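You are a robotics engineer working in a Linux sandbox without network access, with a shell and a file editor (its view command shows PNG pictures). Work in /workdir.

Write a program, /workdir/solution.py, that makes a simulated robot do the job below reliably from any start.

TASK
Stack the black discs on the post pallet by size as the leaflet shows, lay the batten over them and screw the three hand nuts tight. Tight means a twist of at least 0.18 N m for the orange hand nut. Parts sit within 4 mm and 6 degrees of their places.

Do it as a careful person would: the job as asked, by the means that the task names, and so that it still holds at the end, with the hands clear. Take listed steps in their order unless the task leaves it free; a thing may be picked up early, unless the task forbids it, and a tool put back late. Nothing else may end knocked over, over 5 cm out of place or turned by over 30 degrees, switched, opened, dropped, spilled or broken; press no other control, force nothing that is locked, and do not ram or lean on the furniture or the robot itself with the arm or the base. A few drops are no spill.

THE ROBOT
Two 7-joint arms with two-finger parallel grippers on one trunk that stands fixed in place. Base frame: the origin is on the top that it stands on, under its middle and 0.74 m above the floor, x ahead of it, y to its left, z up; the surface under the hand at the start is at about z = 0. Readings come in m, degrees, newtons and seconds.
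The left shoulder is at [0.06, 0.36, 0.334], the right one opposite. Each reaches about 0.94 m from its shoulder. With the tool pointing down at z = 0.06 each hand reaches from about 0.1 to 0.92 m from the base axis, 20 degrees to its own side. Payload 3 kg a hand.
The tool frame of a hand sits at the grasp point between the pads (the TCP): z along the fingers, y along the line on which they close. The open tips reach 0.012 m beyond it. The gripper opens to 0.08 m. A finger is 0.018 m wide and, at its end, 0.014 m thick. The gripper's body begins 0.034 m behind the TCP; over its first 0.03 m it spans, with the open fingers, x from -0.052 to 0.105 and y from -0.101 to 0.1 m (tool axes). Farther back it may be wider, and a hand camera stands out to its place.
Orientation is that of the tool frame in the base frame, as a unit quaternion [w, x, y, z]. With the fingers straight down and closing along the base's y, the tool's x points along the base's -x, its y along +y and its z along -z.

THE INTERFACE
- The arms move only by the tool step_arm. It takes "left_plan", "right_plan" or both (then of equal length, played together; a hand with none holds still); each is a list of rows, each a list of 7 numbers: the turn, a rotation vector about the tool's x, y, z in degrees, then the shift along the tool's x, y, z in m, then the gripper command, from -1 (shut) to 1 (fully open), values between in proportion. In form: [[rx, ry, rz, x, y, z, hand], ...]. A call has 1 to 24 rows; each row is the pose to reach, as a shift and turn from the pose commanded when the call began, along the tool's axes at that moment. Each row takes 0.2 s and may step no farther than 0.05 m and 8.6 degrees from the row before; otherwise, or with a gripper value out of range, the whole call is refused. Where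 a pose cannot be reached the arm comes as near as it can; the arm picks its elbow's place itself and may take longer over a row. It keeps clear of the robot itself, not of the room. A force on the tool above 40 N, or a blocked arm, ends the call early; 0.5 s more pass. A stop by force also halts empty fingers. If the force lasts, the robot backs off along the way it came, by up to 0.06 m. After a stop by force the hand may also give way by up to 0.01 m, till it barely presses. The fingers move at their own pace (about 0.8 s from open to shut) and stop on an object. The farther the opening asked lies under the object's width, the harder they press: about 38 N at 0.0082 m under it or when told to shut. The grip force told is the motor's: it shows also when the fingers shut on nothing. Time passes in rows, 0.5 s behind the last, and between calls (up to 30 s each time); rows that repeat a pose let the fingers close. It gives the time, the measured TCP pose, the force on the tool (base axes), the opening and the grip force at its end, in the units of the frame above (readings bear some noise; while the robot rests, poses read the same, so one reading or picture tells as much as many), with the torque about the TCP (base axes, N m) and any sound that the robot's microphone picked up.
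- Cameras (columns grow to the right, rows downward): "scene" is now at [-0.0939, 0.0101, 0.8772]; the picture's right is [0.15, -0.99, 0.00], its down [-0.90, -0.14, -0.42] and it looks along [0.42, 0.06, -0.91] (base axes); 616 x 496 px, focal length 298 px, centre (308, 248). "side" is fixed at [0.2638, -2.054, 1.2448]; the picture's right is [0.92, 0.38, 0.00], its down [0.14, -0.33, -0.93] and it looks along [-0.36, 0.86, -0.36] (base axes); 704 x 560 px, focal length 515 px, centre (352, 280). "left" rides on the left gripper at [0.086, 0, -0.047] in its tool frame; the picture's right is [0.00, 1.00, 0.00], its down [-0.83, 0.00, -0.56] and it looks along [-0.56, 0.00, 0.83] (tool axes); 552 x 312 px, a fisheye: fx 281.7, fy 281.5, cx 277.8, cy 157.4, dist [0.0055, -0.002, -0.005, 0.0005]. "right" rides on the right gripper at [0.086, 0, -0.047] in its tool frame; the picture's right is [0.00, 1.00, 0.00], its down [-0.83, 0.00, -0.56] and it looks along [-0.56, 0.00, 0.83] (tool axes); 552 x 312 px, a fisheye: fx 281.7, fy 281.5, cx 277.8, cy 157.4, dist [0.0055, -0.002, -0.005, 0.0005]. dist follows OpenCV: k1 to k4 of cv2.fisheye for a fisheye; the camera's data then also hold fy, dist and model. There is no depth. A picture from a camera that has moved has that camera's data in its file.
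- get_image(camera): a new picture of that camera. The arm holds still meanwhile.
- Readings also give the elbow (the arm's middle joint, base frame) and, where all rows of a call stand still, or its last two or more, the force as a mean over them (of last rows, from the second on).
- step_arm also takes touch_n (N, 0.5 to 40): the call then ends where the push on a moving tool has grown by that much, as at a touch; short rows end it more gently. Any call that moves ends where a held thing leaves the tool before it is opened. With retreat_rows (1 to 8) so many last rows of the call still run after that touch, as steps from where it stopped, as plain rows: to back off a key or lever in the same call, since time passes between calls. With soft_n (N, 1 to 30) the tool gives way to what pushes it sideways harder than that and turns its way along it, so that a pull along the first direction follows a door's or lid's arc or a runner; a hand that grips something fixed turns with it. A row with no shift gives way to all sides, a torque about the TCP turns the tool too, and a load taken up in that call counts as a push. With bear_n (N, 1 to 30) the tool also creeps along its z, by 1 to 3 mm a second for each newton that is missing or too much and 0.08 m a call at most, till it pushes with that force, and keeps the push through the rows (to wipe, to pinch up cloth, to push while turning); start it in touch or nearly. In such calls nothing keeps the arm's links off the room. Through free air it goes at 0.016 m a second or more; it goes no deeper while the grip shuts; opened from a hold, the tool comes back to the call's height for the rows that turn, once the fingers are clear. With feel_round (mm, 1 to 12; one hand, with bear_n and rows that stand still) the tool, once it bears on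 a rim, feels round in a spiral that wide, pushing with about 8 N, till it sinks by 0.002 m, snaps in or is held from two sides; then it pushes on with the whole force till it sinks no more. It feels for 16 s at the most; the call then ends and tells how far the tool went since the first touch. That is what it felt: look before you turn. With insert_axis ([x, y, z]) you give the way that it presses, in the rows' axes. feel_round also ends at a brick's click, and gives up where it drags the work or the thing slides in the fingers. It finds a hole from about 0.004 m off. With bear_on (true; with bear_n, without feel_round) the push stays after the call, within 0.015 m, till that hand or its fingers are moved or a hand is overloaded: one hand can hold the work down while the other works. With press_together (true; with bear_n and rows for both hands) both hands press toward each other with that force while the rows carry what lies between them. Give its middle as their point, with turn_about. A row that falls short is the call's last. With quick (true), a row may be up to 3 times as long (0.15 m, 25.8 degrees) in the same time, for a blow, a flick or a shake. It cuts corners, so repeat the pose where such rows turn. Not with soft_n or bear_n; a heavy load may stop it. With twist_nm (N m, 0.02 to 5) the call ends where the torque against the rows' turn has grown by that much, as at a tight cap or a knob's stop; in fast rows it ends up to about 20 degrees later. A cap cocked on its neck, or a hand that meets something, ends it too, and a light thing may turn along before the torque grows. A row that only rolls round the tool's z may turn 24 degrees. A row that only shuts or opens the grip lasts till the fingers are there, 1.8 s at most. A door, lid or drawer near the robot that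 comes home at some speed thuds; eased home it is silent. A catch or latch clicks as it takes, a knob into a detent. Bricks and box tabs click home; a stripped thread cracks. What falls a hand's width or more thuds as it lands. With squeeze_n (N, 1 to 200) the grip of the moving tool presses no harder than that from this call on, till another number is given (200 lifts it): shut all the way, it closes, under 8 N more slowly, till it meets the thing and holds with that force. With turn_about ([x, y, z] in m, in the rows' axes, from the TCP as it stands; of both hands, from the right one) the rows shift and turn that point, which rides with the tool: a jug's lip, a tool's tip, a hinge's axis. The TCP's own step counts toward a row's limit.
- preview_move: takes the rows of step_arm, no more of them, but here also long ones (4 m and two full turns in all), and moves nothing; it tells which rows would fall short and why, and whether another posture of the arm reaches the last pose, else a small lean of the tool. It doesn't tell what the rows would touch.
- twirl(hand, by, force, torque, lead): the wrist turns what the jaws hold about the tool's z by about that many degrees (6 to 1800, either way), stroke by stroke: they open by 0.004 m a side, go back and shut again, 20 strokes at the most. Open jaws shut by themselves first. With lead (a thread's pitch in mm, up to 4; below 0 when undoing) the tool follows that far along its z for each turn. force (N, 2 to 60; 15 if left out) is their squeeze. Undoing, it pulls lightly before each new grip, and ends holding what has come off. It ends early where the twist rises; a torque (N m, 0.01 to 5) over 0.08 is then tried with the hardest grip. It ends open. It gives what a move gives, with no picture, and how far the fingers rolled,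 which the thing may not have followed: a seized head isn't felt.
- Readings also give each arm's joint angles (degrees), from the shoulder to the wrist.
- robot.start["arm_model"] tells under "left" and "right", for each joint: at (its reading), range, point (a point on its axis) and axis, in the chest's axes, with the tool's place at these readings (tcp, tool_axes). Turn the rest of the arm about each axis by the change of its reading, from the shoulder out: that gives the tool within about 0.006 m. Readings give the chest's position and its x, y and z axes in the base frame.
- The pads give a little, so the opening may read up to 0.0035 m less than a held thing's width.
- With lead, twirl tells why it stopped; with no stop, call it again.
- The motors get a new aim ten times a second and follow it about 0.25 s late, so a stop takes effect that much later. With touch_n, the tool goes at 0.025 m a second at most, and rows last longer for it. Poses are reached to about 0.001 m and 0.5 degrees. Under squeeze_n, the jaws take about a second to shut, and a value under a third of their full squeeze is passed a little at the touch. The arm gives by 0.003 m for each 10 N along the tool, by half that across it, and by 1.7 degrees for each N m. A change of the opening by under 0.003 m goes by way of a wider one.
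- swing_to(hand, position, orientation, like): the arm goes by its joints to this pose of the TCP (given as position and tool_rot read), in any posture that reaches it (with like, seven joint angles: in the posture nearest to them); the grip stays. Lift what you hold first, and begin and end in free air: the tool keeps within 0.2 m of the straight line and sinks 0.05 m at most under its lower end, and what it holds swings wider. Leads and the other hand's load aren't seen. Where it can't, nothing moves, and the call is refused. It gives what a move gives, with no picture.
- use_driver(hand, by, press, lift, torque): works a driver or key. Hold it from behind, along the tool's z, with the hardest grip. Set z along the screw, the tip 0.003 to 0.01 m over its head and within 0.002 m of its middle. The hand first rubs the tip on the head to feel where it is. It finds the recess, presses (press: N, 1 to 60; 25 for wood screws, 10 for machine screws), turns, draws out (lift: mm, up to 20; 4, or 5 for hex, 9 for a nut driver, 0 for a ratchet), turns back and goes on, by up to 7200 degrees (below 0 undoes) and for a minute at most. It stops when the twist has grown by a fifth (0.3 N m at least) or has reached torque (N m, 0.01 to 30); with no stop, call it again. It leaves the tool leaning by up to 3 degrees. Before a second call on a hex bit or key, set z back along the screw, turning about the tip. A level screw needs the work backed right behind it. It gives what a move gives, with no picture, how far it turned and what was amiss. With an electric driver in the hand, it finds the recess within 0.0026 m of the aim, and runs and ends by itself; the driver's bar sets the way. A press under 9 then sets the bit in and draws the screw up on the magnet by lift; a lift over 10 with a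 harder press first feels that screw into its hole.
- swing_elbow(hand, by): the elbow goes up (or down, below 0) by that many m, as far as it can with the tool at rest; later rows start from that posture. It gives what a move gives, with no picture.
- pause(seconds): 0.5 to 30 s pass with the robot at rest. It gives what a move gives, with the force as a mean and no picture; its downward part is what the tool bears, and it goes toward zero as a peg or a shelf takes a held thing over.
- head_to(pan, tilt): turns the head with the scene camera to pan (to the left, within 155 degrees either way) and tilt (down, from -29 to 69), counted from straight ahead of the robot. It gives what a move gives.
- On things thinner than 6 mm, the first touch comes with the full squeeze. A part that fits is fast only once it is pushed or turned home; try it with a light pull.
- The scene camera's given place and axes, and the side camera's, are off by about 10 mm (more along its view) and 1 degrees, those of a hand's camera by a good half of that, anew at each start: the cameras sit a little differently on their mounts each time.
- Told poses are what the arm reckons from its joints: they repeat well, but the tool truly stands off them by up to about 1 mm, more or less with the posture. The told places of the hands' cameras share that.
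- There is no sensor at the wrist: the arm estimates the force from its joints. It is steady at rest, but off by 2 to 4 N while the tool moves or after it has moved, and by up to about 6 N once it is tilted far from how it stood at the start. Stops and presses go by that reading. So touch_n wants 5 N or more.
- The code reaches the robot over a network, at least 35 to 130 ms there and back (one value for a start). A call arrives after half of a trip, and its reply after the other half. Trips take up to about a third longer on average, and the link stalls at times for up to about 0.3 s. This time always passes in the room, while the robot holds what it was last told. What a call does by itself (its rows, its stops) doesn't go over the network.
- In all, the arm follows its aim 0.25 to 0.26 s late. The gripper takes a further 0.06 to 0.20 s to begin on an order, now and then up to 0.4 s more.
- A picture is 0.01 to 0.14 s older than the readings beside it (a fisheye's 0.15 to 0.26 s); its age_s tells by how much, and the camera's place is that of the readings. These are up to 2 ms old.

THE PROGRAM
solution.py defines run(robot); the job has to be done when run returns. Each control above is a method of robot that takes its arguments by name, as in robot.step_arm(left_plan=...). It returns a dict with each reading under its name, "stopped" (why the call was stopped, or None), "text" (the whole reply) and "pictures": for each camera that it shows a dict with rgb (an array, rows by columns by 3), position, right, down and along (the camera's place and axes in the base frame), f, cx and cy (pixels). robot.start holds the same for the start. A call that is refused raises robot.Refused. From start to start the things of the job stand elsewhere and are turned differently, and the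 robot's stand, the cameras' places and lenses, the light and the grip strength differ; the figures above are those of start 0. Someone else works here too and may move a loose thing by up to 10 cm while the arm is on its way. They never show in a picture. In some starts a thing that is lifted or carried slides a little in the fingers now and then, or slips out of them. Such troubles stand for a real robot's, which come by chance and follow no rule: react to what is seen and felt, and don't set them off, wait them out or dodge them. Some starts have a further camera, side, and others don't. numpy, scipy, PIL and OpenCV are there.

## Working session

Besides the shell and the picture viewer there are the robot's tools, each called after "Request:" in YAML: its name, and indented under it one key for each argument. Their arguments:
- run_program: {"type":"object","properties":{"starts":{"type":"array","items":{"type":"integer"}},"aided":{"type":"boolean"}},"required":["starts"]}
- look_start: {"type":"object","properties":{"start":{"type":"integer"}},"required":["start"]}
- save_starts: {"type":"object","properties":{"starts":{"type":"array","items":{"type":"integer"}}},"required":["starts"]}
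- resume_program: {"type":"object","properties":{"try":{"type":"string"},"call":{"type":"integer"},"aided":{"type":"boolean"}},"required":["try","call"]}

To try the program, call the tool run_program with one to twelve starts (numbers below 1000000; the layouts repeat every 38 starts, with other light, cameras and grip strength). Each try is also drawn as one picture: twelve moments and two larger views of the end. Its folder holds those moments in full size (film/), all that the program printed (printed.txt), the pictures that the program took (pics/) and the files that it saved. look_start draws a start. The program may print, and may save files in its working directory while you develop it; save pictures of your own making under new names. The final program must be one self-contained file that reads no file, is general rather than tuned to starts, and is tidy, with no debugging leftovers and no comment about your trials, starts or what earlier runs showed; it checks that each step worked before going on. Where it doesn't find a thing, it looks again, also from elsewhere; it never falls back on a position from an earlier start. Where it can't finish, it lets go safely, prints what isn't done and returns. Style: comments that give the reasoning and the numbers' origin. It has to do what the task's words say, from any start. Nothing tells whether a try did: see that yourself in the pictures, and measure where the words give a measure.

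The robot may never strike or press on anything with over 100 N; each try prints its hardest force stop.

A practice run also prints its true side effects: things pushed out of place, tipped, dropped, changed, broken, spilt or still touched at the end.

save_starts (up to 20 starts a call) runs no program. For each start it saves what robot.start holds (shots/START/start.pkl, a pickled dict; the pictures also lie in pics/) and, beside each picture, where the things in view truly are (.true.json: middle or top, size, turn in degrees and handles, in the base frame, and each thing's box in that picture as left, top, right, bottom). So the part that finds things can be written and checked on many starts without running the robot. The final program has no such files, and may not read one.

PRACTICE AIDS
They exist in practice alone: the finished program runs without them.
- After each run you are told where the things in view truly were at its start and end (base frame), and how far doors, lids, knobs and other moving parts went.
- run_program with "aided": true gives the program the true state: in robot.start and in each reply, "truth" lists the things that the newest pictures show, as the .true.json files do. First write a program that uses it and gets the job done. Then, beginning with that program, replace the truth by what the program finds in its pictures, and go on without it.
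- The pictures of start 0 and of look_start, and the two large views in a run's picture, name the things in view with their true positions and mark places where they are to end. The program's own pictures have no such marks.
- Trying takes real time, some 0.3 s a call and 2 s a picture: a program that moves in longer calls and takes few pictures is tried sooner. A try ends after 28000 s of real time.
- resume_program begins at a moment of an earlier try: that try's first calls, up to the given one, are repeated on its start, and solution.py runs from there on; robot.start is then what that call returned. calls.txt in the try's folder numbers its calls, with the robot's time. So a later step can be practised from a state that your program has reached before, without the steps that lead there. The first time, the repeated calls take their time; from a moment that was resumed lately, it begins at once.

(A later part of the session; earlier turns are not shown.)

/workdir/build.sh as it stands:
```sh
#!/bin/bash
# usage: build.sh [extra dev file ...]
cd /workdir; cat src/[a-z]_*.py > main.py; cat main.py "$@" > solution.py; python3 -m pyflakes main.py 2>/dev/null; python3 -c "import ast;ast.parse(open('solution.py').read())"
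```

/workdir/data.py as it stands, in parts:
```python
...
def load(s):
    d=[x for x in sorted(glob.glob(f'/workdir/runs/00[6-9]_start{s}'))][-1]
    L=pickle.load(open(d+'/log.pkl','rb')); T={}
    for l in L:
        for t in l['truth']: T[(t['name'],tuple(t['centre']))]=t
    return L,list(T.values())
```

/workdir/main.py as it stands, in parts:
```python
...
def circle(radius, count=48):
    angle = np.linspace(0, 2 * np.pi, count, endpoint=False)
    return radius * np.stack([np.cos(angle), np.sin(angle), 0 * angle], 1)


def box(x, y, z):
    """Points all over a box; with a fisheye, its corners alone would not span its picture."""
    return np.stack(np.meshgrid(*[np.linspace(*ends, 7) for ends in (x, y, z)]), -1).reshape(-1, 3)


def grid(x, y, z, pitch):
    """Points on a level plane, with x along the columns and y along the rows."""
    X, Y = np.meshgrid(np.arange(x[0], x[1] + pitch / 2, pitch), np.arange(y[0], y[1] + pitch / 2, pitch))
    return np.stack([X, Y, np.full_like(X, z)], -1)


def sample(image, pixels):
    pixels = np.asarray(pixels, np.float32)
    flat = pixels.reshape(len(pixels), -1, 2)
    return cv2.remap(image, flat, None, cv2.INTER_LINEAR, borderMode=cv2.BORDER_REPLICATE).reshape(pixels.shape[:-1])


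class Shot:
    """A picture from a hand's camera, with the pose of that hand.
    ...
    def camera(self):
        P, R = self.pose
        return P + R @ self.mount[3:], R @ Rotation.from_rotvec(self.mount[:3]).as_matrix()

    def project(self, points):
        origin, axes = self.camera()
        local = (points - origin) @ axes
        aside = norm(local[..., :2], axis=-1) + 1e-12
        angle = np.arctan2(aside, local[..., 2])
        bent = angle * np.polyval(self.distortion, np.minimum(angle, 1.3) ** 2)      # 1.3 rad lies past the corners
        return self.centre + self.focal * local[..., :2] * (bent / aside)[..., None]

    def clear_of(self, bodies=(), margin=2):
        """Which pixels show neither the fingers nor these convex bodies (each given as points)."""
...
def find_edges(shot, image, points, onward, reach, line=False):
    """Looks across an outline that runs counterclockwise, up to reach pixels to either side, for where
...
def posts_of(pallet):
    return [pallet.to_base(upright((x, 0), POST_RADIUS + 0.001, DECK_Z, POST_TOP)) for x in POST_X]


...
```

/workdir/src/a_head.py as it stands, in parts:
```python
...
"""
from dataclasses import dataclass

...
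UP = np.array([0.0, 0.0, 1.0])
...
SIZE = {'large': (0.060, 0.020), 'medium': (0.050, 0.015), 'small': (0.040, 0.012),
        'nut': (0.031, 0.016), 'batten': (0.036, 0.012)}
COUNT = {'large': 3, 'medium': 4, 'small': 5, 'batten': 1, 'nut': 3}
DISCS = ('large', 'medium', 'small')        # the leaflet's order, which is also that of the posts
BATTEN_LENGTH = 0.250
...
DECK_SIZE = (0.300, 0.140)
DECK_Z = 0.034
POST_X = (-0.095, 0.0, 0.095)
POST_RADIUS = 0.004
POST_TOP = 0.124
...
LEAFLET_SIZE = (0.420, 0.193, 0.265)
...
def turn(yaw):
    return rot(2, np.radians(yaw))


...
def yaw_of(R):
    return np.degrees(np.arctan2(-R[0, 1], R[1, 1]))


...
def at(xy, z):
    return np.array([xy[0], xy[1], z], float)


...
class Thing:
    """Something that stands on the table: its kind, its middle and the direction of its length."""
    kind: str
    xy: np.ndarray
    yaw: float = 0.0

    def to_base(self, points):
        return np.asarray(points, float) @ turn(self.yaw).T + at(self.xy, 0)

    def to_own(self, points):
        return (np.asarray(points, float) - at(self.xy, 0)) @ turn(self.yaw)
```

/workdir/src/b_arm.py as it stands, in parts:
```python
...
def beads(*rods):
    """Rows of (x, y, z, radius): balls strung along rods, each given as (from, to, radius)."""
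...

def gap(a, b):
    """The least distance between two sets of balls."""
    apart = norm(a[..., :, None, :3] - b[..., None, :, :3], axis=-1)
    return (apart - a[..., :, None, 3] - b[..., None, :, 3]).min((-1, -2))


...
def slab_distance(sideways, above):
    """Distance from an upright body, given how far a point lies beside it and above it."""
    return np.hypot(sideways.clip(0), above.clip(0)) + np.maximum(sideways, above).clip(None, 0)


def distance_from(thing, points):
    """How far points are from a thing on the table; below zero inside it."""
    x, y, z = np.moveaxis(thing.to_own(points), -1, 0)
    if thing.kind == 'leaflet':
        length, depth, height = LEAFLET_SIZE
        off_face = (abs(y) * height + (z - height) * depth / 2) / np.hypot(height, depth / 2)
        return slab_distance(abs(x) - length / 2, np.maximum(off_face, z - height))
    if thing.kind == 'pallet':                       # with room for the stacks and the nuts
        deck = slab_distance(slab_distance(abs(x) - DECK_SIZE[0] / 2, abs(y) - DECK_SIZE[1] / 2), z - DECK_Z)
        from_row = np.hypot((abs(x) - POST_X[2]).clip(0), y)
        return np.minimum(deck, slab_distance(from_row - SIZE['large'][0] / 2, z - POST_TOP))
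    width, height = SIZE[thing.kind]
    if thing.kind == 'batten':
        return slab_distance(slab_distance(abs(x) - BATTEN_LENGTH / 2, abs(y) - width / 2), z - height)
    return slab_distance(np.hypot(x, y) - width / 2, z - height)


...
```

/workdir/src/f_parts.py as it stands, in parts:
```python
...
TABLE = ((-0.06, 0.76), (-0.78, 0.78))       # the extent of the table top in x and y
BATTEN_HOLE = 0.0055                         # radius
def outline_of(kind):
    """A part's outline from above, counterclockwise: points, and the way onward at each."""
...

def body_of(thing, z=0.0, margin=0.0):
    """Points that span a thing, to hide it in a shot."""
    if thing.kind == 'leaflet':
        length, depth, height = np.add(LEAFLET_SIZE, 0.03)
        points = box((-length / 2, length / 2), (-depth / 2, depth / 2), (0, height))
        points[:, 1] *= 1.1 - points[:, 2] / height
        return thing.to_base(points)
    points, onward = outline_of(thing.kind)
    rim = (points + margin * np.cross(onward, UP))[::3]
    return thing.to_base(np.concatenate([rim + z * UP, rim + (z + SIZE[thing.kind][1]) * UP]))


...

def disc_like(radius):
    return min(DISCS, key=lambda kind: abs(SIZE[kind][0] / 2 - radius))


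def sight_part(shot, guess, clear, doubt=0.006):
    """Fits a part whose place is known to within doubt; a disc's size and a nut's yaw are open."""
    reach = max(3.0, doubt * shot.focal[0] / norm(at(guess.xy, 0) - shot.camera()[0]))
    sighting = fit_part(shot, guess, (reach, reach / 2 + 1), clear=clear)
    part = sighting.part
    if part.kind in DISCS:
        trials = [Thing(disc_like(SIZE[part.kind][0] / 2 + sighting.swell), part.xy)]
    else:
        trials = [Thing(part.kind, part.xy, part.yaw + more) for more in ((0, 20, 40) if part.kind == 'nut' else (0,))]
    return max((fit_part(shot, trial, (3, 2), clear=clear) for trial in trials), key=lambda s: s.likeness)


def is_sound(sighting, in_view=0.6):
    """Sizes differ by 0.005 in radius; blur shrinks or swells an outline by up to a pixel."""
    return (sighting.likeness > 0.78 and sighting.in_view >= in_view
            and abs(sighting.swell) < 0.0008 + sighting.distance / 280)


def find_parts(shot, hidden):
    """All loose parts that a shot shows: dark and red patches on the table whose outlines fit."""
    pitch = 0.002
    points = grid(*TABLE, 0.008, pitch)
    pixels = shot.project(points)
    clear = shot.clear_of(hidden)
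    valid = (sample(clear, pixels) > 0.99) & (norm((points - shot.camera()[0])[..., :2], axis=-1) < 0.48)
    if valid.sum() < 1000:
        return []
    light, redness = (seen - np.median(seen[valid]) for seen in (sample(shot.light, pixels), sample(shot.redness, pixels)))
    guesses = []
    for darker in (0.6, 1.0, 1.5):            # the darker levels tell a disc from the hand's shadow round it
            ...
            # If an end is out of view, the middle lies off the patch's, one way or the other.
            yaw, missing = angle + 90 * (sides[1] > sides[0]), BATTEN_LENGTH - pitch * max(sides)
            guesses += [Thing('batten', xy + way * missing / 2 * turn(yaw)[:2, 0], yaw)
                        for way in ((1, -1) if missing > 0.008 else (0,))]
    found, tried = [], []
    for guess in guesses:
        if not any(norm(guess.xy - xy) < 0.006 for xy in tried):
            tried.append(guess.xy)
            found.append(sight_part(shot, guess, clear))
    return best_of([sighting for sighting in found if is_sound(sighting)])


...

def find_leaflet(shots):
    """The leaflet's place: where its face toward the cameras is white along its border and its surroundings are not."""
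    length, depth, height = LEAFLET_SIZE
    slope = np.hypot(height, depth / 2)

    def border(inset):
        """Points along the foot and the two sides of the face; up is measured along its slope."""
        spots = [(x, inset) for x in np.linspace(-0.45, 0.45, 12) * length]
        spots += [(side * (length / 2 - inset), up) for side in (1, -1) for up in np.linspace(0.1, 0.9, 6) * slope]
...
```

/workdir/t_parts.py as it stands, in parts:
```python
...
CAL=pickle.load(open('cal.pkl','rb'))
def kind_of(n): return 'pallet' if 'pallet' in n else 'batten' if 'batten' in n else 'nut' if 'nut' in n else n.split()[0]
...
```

```bash
cd /workdir && python3 - <<'E'
def sub(p,*pairs):
    s=open(p).read()
    for a,b in pairs:
        assert a in s,(p,a[:60]); s=s.replace(a,b)
    open(p,'w').write(s)
sub('src/a_head.py',
('from dataclasses import dataclass','from dataclasses import dataclass, replace'),
('''    """Something that stands on the table: its kind, its middle and the direction of its length."""
    kind: str
    xy: np.ndarray
    yaw: float = 0.0

    def to_base(self, points):
        return np.asarray(points, float) @ turn(self.yaw).T + at(self.xy, 0)

    def to_own(self, points):
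        return (np.asarray(points, float) - at(self.xy, 0)) @ turn(self.yaw)
''','''    """Something that stands level: its kind, its middle, the direction of its length, its underside's height."""
    kind: str
    xy: np.ndarray
    yaw: float = 0.0
    z: float = 0.0

    def to_base(self, points):
        return np.asarray(points, float) @ turn(self.yaw).T + at(self.xy, self.z)

    def to_own(self, points):
        return (np.asarray(points, float) - at(self.xy, self.z)) @ turn(self.yaw)

    def carrying(self, thing):
        """A thing that is given in this one's frame, in the base frame."""
        x, y, z = self.to_base(at(thing.xy, thing.z))
        return Thing(thing.kind, np.array([x, y]), thing.yaw + self.yaw, z)

    def seeing(self, thing):
        """A thing that is given in the base frame, in this one's frame."""
        x, y, z = self.to_own(at(thing.xy, thing.z))
        return Thing(thing.kind, np.array([x, y]), thing.yaw - self.yaw, z)
'''))
sub('src/b_arm.py',
('''    if thing.kind == 'pallet':                       # with room for the stacks and the nuts
''','''    if thing.kind == 'pallet':
'''),
('''        from_row = np.hypot((abs(x) - POST_X[2]).clip(0), y)
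        return np.minimum(deck, slab_distance(from_row - SIZE['large'][0] / 2, z - POST_TOP))
''','''        from_post = np.hypot(np.minimum(abs(x), abs(abs(x) - POST_X[2])), y)
        return np.minimum(deck, slab_distance(from_post - POST_RADIUS, z - POST_TOP))
'''),
('''def gap(a, b):''','''def part_balls(part, P=np.zeros(3), R=np.eye(3)):
    """Balls that fill a part, in the base frame or in that of a tool at P, R."""
    width, height = SIZE[part.kind]
    if part.kind == 'batten':
        end = BATTEN_LENGTH / 2 - 0.005
        balls = beads(*[((-end, y, height / 2), (end, y, height / 2), 0.008) for y in (-0.011, 0.011)])
    else:
        balls = np.array([(*turn(angle)[:2, 0] * (width - height) / 2, height / 2, height / 2) for angle in range(0, 360, 30)])
    return np.column_stack([(part.to_base(balls[:, :3]) - P) @ R, balls[:, 3]])


def gap(a, b):'''))
s=open('src/f_parts.py').read()
a=s.index('def body_of'); b=s.index('def disc_like')
s=s[:a]+'''def bodies_of(things):
    """Convex sets of points that cover these things, to hide them in a shot."""
    bodies = []
    for thing in things:
        if thing.kind == 'leaflet':
            length, depth, height = np.add(LEAFLET_SIZE, 0.03)
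            points = box((-length / 2, length / 2), (-depth / 2, depth / 2), (0, height))
            points[:, 1] *= 1.1 - points[:, 2] / height
        elif thing.kind == 'pallet':
            points = box(*[(-side / 2 - 0.003, side / 2 + 0.003) for side in DECK_SIZE], (0, DECK_Z))
            bodies += posts_of(thing)
        else:                                 # 0.001 wider, for the play of a part on its post
            rim, onward = outline_of(thing.kind)
            rim = (rim + 0.001 * np.cross(onward, UP))[::3]
            points = np.concatenate([rim, rim + SIZE[thing.kind][1] * UP])
        bodies.append(thing.to_base(points))
    return bodies


@dataclass
class Sighting:
    part: Thing
    swell: float             # by how much the outline seen lies outside the part's own
    likeness: float          # the share of the outline in view along which an edge was found
    in_view: float           # the share of the outline that is in view
    distance: float          # from the camera


def fit_part(shot, part, reaches, clear, known_size=False):
    """Fits a part's silhouette to the shot, looking for it within each of these reaches (pixels) in turn."""
    points, onward = outline_of(part.kind)
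    outward = np.cross(onward, UP)
    rim = len(points)
    if part.kind == 'batten':                 # seen from near, its ends are out of the picture but its holes are not
        points = np.concatenate([points] + [circle(BATTEN_HOLE, 24) + (x, 0, 0) for x in POST_X])
        onward = np.concatenate([onward] + [np.cross(UP, circle(1.0, 24))] * 3)
        outward = np.concatenate([outward, np.zeros((72, 3))])
    image, least = (shot.light, 0.12) if part.kind in DISCS else (-shot.redness, 0.05)
    origin, swell = shot.camera()[0], 0.0
    # What a step costs, against a miss of one pixel: 0.001 in x and y, a degree of yaw, 0.001 of swell.
    cost = np.diag([0.05, 0.05, 1e3 if part.kind in DISCS else 0.05, 1e3 if known_size else 0.05])
    for reach in reaches:
        # The silhouette follows the foot of the sides that face the camera, and the top of the others.
        on_top = ((part.to_own(origin) - points) * outward).sum(1) <= 0
        outline = part.to_base(points + swell * outward + SIZE[part.kind][1] * on_top[:, None] * UP)
        ways, expected = onward @ turn(part.yaw).T, shot.project(outline)
        pixels, normals, strength = find_edges(shot, image, outline, ways, reach)
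        strong = strength > least
        if len(points) > rim:
            pixels[rim:], _, strength = find_edges(shot, shot.light, outline[rim:], ways[rim:], reach)
            strong[rim:] = strength > 0.08
        in_view = sample(clear, expected) > 0.99
        used = in_view & strong & (sample(clear, pixels) > 0.99)
        if used.sum() < 8:
            return Sighting(part, 0.0, 0.0, in_view.mean(), norm(at(part.xy, part.z) - origin))
        off = ((pixels - expected) * normals).sum(1) + 0.5       # in the logarithm, blur draws an edge to its dark side
        moves = ((0.001, 0, 0), (0, 0.001, 0), np.radians(np.cross(UP, outline - at(part.xy, 0))),
                 0.001 * outward @ turn(part.yaw).T)
        slopes = np.stack([((shot.project(outline + 0.01 * np.array(move)) - expected) * normals).sum(1) * 100
                           for move in moves], 1)
        weight = used * 1.0
        for _ in range(6):                                        # stray edges lose their weight
            step = np.linalg.solve(slopes.T @ (weight[:, None] * slopes) + cost ** 2, slopes.T @ (weight * off))
            miss = off - slopes @ step
            weight = used / (1 + (miss / (0.25 * reach)) ** 2)
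        part, swell = replace(part, xy=part.xy + 0.001 * step[:2], yaw=part.yaw + step[2]), swell + 0.001 * step[3]
    return Sighting(part, swell, (used & (abs(miss) < 1.3)).sum() / in_view.sum(), in_view.mean(),
                    norm(at(part.xy, part.z) - origin))


'''+s[b:]
a=s.index('def sight_part'); b=s.index('def is_sound')
s=s[:a]+'''def sight_part(shot, guess, clear):
    """Fits a part whose place is known to within 0.006; a disc's size and a nut's yaw are open."""
    reach = max(3.0, 0.006 * shot.focal[0] / norm(at(guess.xy, guess.z) - shot.camera()[0]))
    sighting = fit_part(shot, guess, (reach, reach / 2 + 1), clear)
    part = sighting.part
    if part.kind in DISCS:
        trials = [replace(part, kind=disc_like(SIZE[part.kind][0] / 2 + sighting.swell))]
    else:
        trials = [replace(part, yaw=part.yaw + more) for more in ((0, 20, 40) if part.kind == 'nut' else (0,))]
    return max((fit_part(shot, trial, (reach / 3 + 2, 3, 2), clear) for trial in trials), key=lambda s: s.likeness)


'''+s[b:]
s=s.replace('''def find_parts(shot, hidden):
    """All loose parts that a shot shows: dark and red patches on the table whose outlines fit."""''','''def find_parts(shot, hidden, z=0.0):
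    """All parts that a shot shows lying at a height: dark and red patches whose outlines fit."""''')
s=s.replace("points = grid(*TABLE, 0.008, pitch)","points = grid(*TABLE, z + 0.008, pitch)")
s=s.replace("sight_part(shot, guess, clear))\n    return best_of","sight_part(shot, replace(guess, z=z), clear))\n    return best_of")
s=s.replace('''def find_leaflet(''','''def stack_height(shot, xy, kind):
    """How high the discs on a post stand: the level at which the far rim of the top one shows best."""
    rim, onward = outline_of(kind)
    far = rim[:, :2] @ (xy - shot.camera()[0][:2]) > 0
    clear = shot.clear_of()

    def contrast(z):
        pixels, _, strength = find_edges(shot, shot.light, rim[far] + at(xy, z), onward[far], 1)
        return np.percentile(strength * sample(clear, pixels), 40)

    levels = np.arange(DECK_Z + 0.005, POST_TOP + 0.025, 0.001)
    contrasts = np.array([contrast(z) for z in levels])
    # A dark stack against a lighter ground gives 0.3 and more; the ring printed round a bare post, less.
    return (levels * contrasts ** 8).sum() / (contrasts ** 8).sum() - DECK_Z if contrasts.max() > 0.15 else 0.0


def find_leaflet(''')
open('src/f_parts.py','w').write(s)
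E
cat > t11.py <<'E'
from t_parts import *
L=pickle.load(open('runs/018_start0/log.pkl','rb'))
GZ={'large':.02,'medium':.017,'small':.016,'nut':.016,'batten':.016}
N={k:0 for k in COUNT}; pal0=Thing('pallet',CAL[0,'left'][1],CAL[0,'left'][2]); rng=np.random.default_rng(0)
for i,l in enumerate(L):
    h=l['h']; sh=Shot(l['pic'],l['pose'],l['opening'],CAL[0,h][0]); what,k=l['name'].split(); P,R=l['pose']
    T=[Thing(kind_of(t['name']),np.array(t['centre'][:2]),t['yaw']) for t in l['truth']]
    if what=='look':
        t=min([t for t in T if t.kind in SIZE],key=lambda t:norm(t.xy-P[:2]))
        x=sight_part(sh,Thing(t.kind,t.xy+rng.normal(0,0.002,2),t.yaw+(2 if k=='batten' else 11)),sh.clear_of())
        F=find_parts(sh,bodies_of([pal0,Thing('leaflet',np.array([.68,.1]),-90)]))
        print(i,h[0],l['name'],x.part.kind,(x.part.xy-t.xy)*1000,'sw %.2f like %.2f'%(x.swell*1000,x.likeness),' '.join('%s%.1f'%(f.part.kind[0],min(norm(f.part.xy-t.xy) for t in T)*1000) for f in F))
        last=x.part.yaw-yaw_of(R)
    if what in ('held','over') and k in('nut','batten'):
        g=Thing(k,P[:2]+(0.025*R[:2,0] if k=='batten' else 0),yaw_of(R)+last,P[2]-GZ[k])
        x=fit_part(sh,g,(8,4,2),sh.clear_of(),True)
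        print(i,h,l['name'],'in hand',R[:2,:2].T@(x.part.xy-g.xy)*1000,'yaw %.1f like %.2f view %.2f'%(x.part.yaw-g.yaw,x.likeness,x.in_view))
    if what=='after' and k in DISCS:
        N[k]+=1; print('    stack',k,N[k],['%.2f'%(stack_height(sh,pal0.to_base([x,0,0])[:2],kk)/SIZE[kk][1]) for kk,x in zip(DISCS,POST_X)])
E
./build.sh; python3 t11.py
```

```text
0 l look near large [ 1.24 -0.83] sw -1.19 like 0.93 
1 l look near large [ 0.08 -0.07] sw -0.63 like 1.00 l0.1 s0.2
2 l look near large [-0.04 -0.53] sw -0.53 like 1.00 s0.8 l0.5
3 l look large large [-0.82  0.03] sw -0.91 like 0.94 l0.8 s1.0 m0.3
    stack large 1 ['0.83', '0.36', '0.00']
7 l look large large [-0.64  0.77] sw -0.89 like 0.96 l1.0 s1.6
    stack large 2 ['1.80', '0.34', '0.00']
11 l look large large [-0.21  0.61] sw -0.81 like 0.96 l0.6 s1.0
    stack large 3 ['2.78', '0.00', '0.00']
15 l look medium medium [0.3  0.47] sw -0.72 like 0.92 m0.6 s0.6 s0.6
    stack medium 1 ['2.87', '0.89', '0.53']
19 l look near medium [ 0.17 -0.05] sw -0.33 like 0.96 m0.2 s0.2
20 l look medium medium [-0.89  0.23] sw -0.74 like 0.92 m0.9 s0.4
    stack medium 2 ['2.85', '1.77', '0.43']
24 r look medium medium [-0.42  0.77] sw -0.49 like 1.00 m0.9 s1.3
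    stack medium 3 ['2.78', '2.80', '0.45']
28 l look medium medium [-0.06  0.47] sw -0.79 like 0.93 m0.4 s1.5
    stack medium 4 ['2.86', '3.80', '0.74']
32 l look near small [0.24 0.24] sw -0.46 like 1.00 s0.3
33 l look small small [ 0.05 -0.37] sw -0.68 like 0.96 s0.4 s0.4
    stack small 1 ['0.78', '3.89', '0.57']
37 r look small small [-0.89  0.35] sw -0.50 like 1.00 s0.9 s1.0
    stack small 2 ['2.84', '3.83', '1.77']
41 r look small small [-1.16 -0.81] sw -0.64 like 1.00 s1.4
    stack small 3 ['2.80', '3.77', '2.81']
45 l look small small [-0.2   0.76] sw -0.69 like 0.94 s0.8
    stack small 4 ['0.77', '3.89', '3.75']
49 r look small small [-0.14 -0.  ] sw -0.53 like 1.00 s0.1
    stack small 5 ['2.81', '3.77', '4.78']
53 r look batten batten [-2.04  0.45] sw 0.12 like 0.99 b2.1
54 right held batten in hand [1.84 0.19] yaw 0.1 like 0.70 view 0.28
55 right over batten in hand [1.89 0.44] yaw -0.3 like 0.60 view 0.28
58 r look nut nut [-0.9  0.7] sw -0.84 like 0.86 n1.1 n0.4
59 right held nut in hand [-5.11  0.94] yaw 5.9 like 0.35 view 0.71
60 right over nut in hand [-5.18  0.05] yaw -0.3 like 0.35 view 0.71
```

```bash
cd /workdir && cat > t14.py <<'E'
from t_parts import *
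from PIL import Image
L=pickle.load(open('runs/018_start0/log.pkl','rb'))
GZ={'large':.02,'medium':.017,'small':.016,'nut':.016,'batten':.016}
def draw(l,sh,part,chan=None,c=None):
    im=l['pic']['rgb'] if chan is None else np.repeat((chan*200+30).clip(0,255).astype(np.uint8)[...,None],3,2)
    if chan is None: im=(255*(im/255.)**0.6).astype(np.uint8)
    k=3; im=cv2.resize(im,None,fx=k,fy=k,interpolation=cv2.INTER_CUBIC); pts,_=outline_of(part.kind)
    for z,col in((0,(0,255,0)),(SIZE[part.kind][1],(0,200,255))):
        p=sh.project(part.to_base(pts+z*UP))*k+(k-1)/2
        for q in p: cv2.circle(im,tuple(q.round().astype(int)),1,col,-1)
    c=p.mean(0).astype(int) if c is None else np.array(c)*k
    return np.pad(im,((240,240),(240,240),(0,0)))[c[1]:c[1]+480,c[0]:c[0]+480]
out=[]
for i in (7,58,59,60,50,46,55):
    l=L[i]; h=l['h']; sh=Shot(l['pic'],l['pose'],l['opening'],CAL[0,h][0]); what,k=l['name'].split(); P,R=l['pose']
    T=[Thing(kind_of(t['name']),np.array(t['centre'][:2]),t['yaw']) for t in l['truth']]
    if what=='look':
        t=min([t for t in T if t.kind in SIZE],key=lambda t:norm(t.xy-P[:2])); g=sight_part(sh,t,sh.clear_of()).part; last=g.yaw-yaw_of(R); print(last)
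    else: g=Thing(k,P[:2]+(0.027*R[:2,0] if k=='batten' else 0),yaw_of(R)+(last if k=='nut' else 0),P[2]-GZ[k])
    out.append(draw(l,sh,g,c=(276,200) if k=='batten' else None))
    if i==59: out.append(draw(l,sh,g,sh.redness))
Image.fromarray(np.vstack([np.hstack(out[:4]),np.hstack(out[4:])])).save('v/m.png')
E
python3 t14.py
```

```text
-140.77115912740544
-149.69463651571579
```

View /workdir/v/m.png

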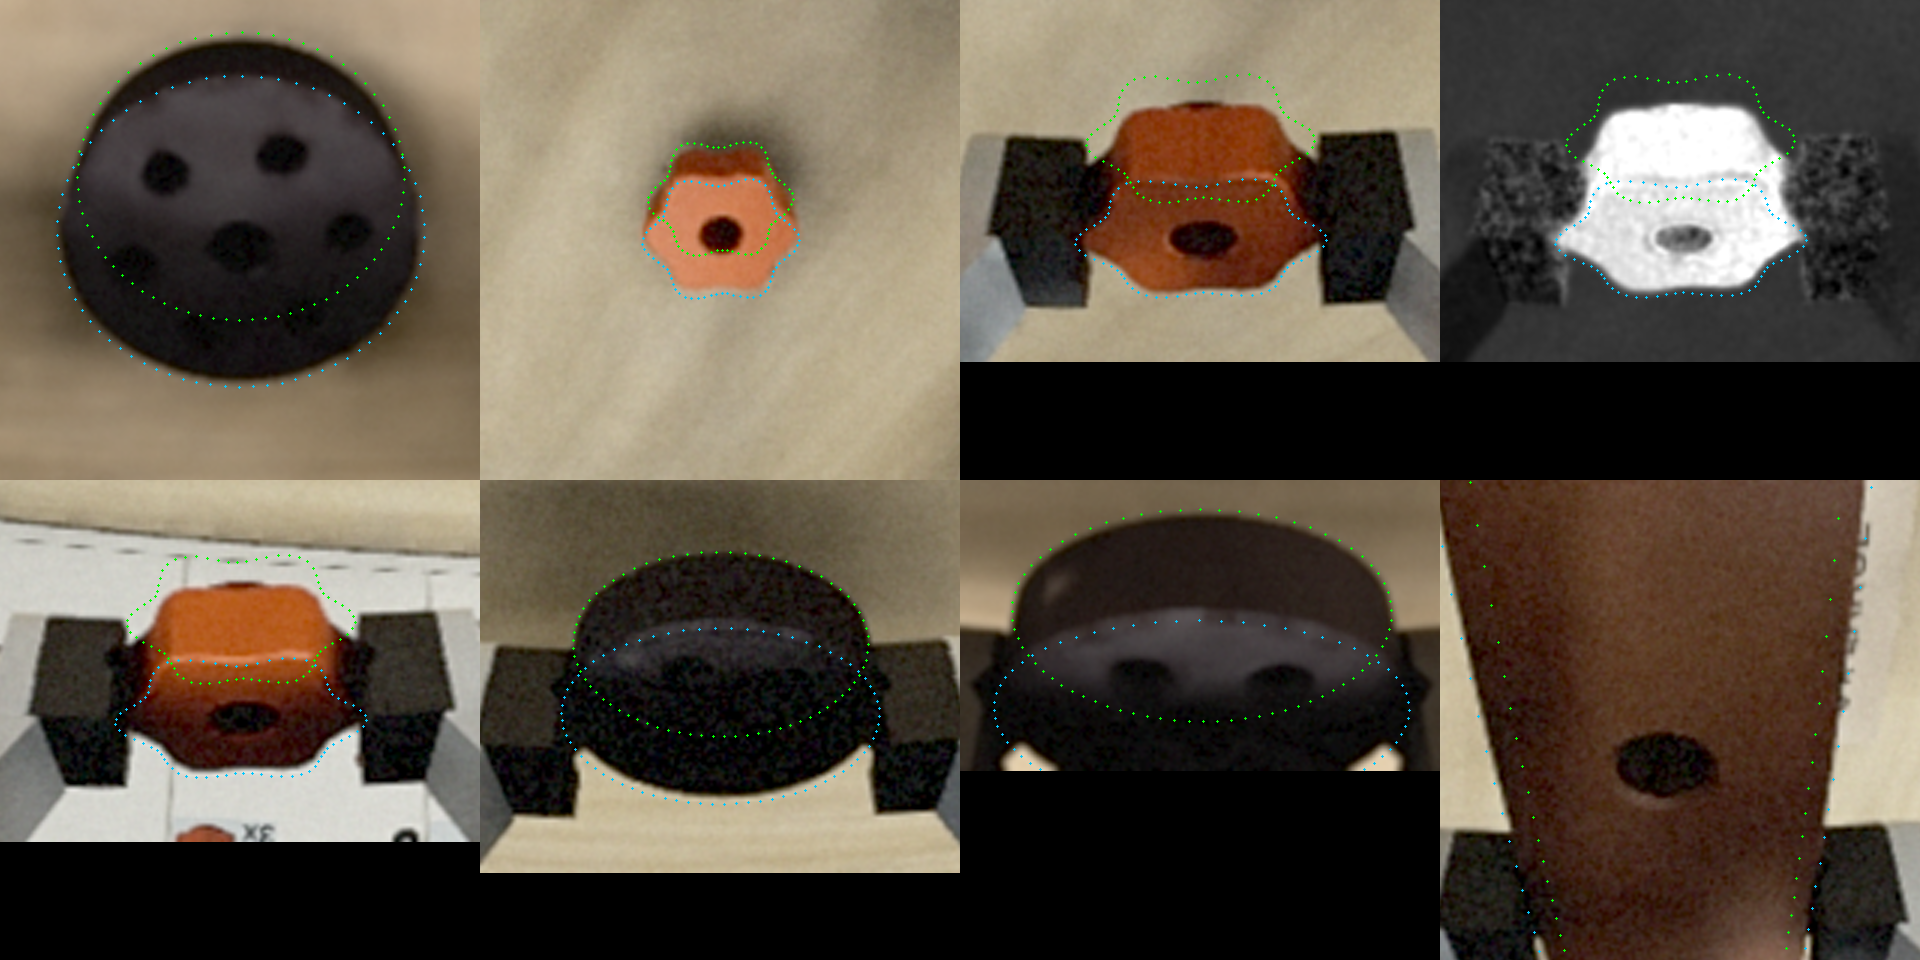

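```bash
cd /workdir && ls -la && wc -l src/*.py && cat build.sh
```

```text
total 44560
drwxr-xr-x  8 agent agent     4096 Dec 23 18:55 .
drwxr-xr-x 22 root  root      4096 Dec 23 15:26 ..
-rw-r--r--  1 agent agent   135693 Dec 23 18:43 all.pkl
-rwxr-xr-x  1 agent agent      229 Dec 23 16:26 build.sh
-rw-r--r--  1 agent agent 45095082 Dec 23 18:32 cal.pkl
-rw-r--r--  1 agent agent      286 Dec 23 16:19 data.py
-rw-r--r--  1 agent agent     1574 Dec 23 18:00 dev_log.py
-rw-r--r--  1 agent agent     5945 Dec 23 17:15 dev_phys.py
-rw-r--r--  1 agent agent     1537 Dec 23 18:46 dev_t.py
-rw-r--r--  1 agent agent     1682 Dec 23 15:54 kin.py
-rwxr-xr-x  1 agent agent       44 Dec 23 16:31 last.sh
-rw-r--r--  1 agent agent     2363 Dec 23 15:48 lib0.py
-rw-r--r--  1 agent agent    49513 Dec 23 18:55 main.py
-rw-r--r--  1 agent agent      527 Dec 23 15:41 mont.py
-rw-r--r--  1 agent agent     1757 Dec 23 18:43 o1.txt
-rw-r--r--  1 agent agent     1792 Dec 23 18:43 o2.txt
drwxr-xr-x  2 agent agent     4096 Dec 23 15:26 pics
drwxr-xr-x 62 agent agent     4096 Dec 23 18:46 runs
drwxr-xr-x 40 agent agent     4096 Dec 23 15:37 shots
-rw-r--r--  1 agent agent    49513 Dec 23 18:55 solution.py
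drwxr-xr-x  2 agent agent     4096 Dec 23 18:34 src
drwxr-xr-x  3 agent agent     4096 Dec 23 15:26 start0
-rw-r--r--  1 agent agent      630 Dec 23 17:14 t1.py
-rw-r--r--  1 agent agent     1292 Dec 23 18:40 t10.py
-rw-r--r--  1 agent agent     1524 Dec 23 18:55 t11.py
-rw-r--r--  1 agent agent      548 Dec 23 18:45 t12.py
-rw-r--r--  1 agent agent      329 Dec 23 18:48 t13.py
-rw-r--r--  1 agent agent     1540 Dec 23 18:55 t14.py
-rw-r--r--  1 agent agent     1160 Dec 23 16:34 t2.py
-rw-r--r--  1 agent agent     1599 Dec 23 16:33 t3.py
-rw-r--r--  1 agent agent      599 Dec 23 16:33 t4.py
-rw-r--r--  1 agent agent      461 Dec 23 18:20 t5.py
-rw-r--r--  1 agent agent      468 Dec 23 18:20 t6.py
-rw-r--r--  1 agent agent      478 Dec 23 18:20 t7.py
-rw-r--r--  1 agent agent     1337 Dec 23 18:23 t8.py
-rw-r--r--  1 agent agent     1186 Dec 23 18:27 t9.py
-rw-r--r--  1 agent agent     1279 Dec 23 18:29 t_cal.py
-rw-r--r--  1 agent agent     1545 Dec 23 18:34 t_parts.py
-rw-r--r--  1 agent agent    35795 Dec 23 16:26 things.json
-rw-r--r--  1 agent agent      550 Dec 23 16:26 tr.py
-rw-r--r--  1 agent agent    92816 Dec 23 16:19 truth.json
drwxr-xr-x  2 agent agent     4096 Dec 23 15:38 v
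   97 src/a_head.py
  176 src/b_arm.py
  247 src/c_motion.py
   91 src/d_shot.py
  137 src/e_pallet.py
  216 src/f_parts.py
  964 total
#!/bin/bash
# usage: build.sh [extra dev file ...]
cd /workdir; cat src/[a-z]_*.py > main.py; cat main.py "$@" > solution.py; python3 -m pyflakes main.py 2>/dev/null; python3 -c "import ast;ast.parse(open('solution.py').read())"
```

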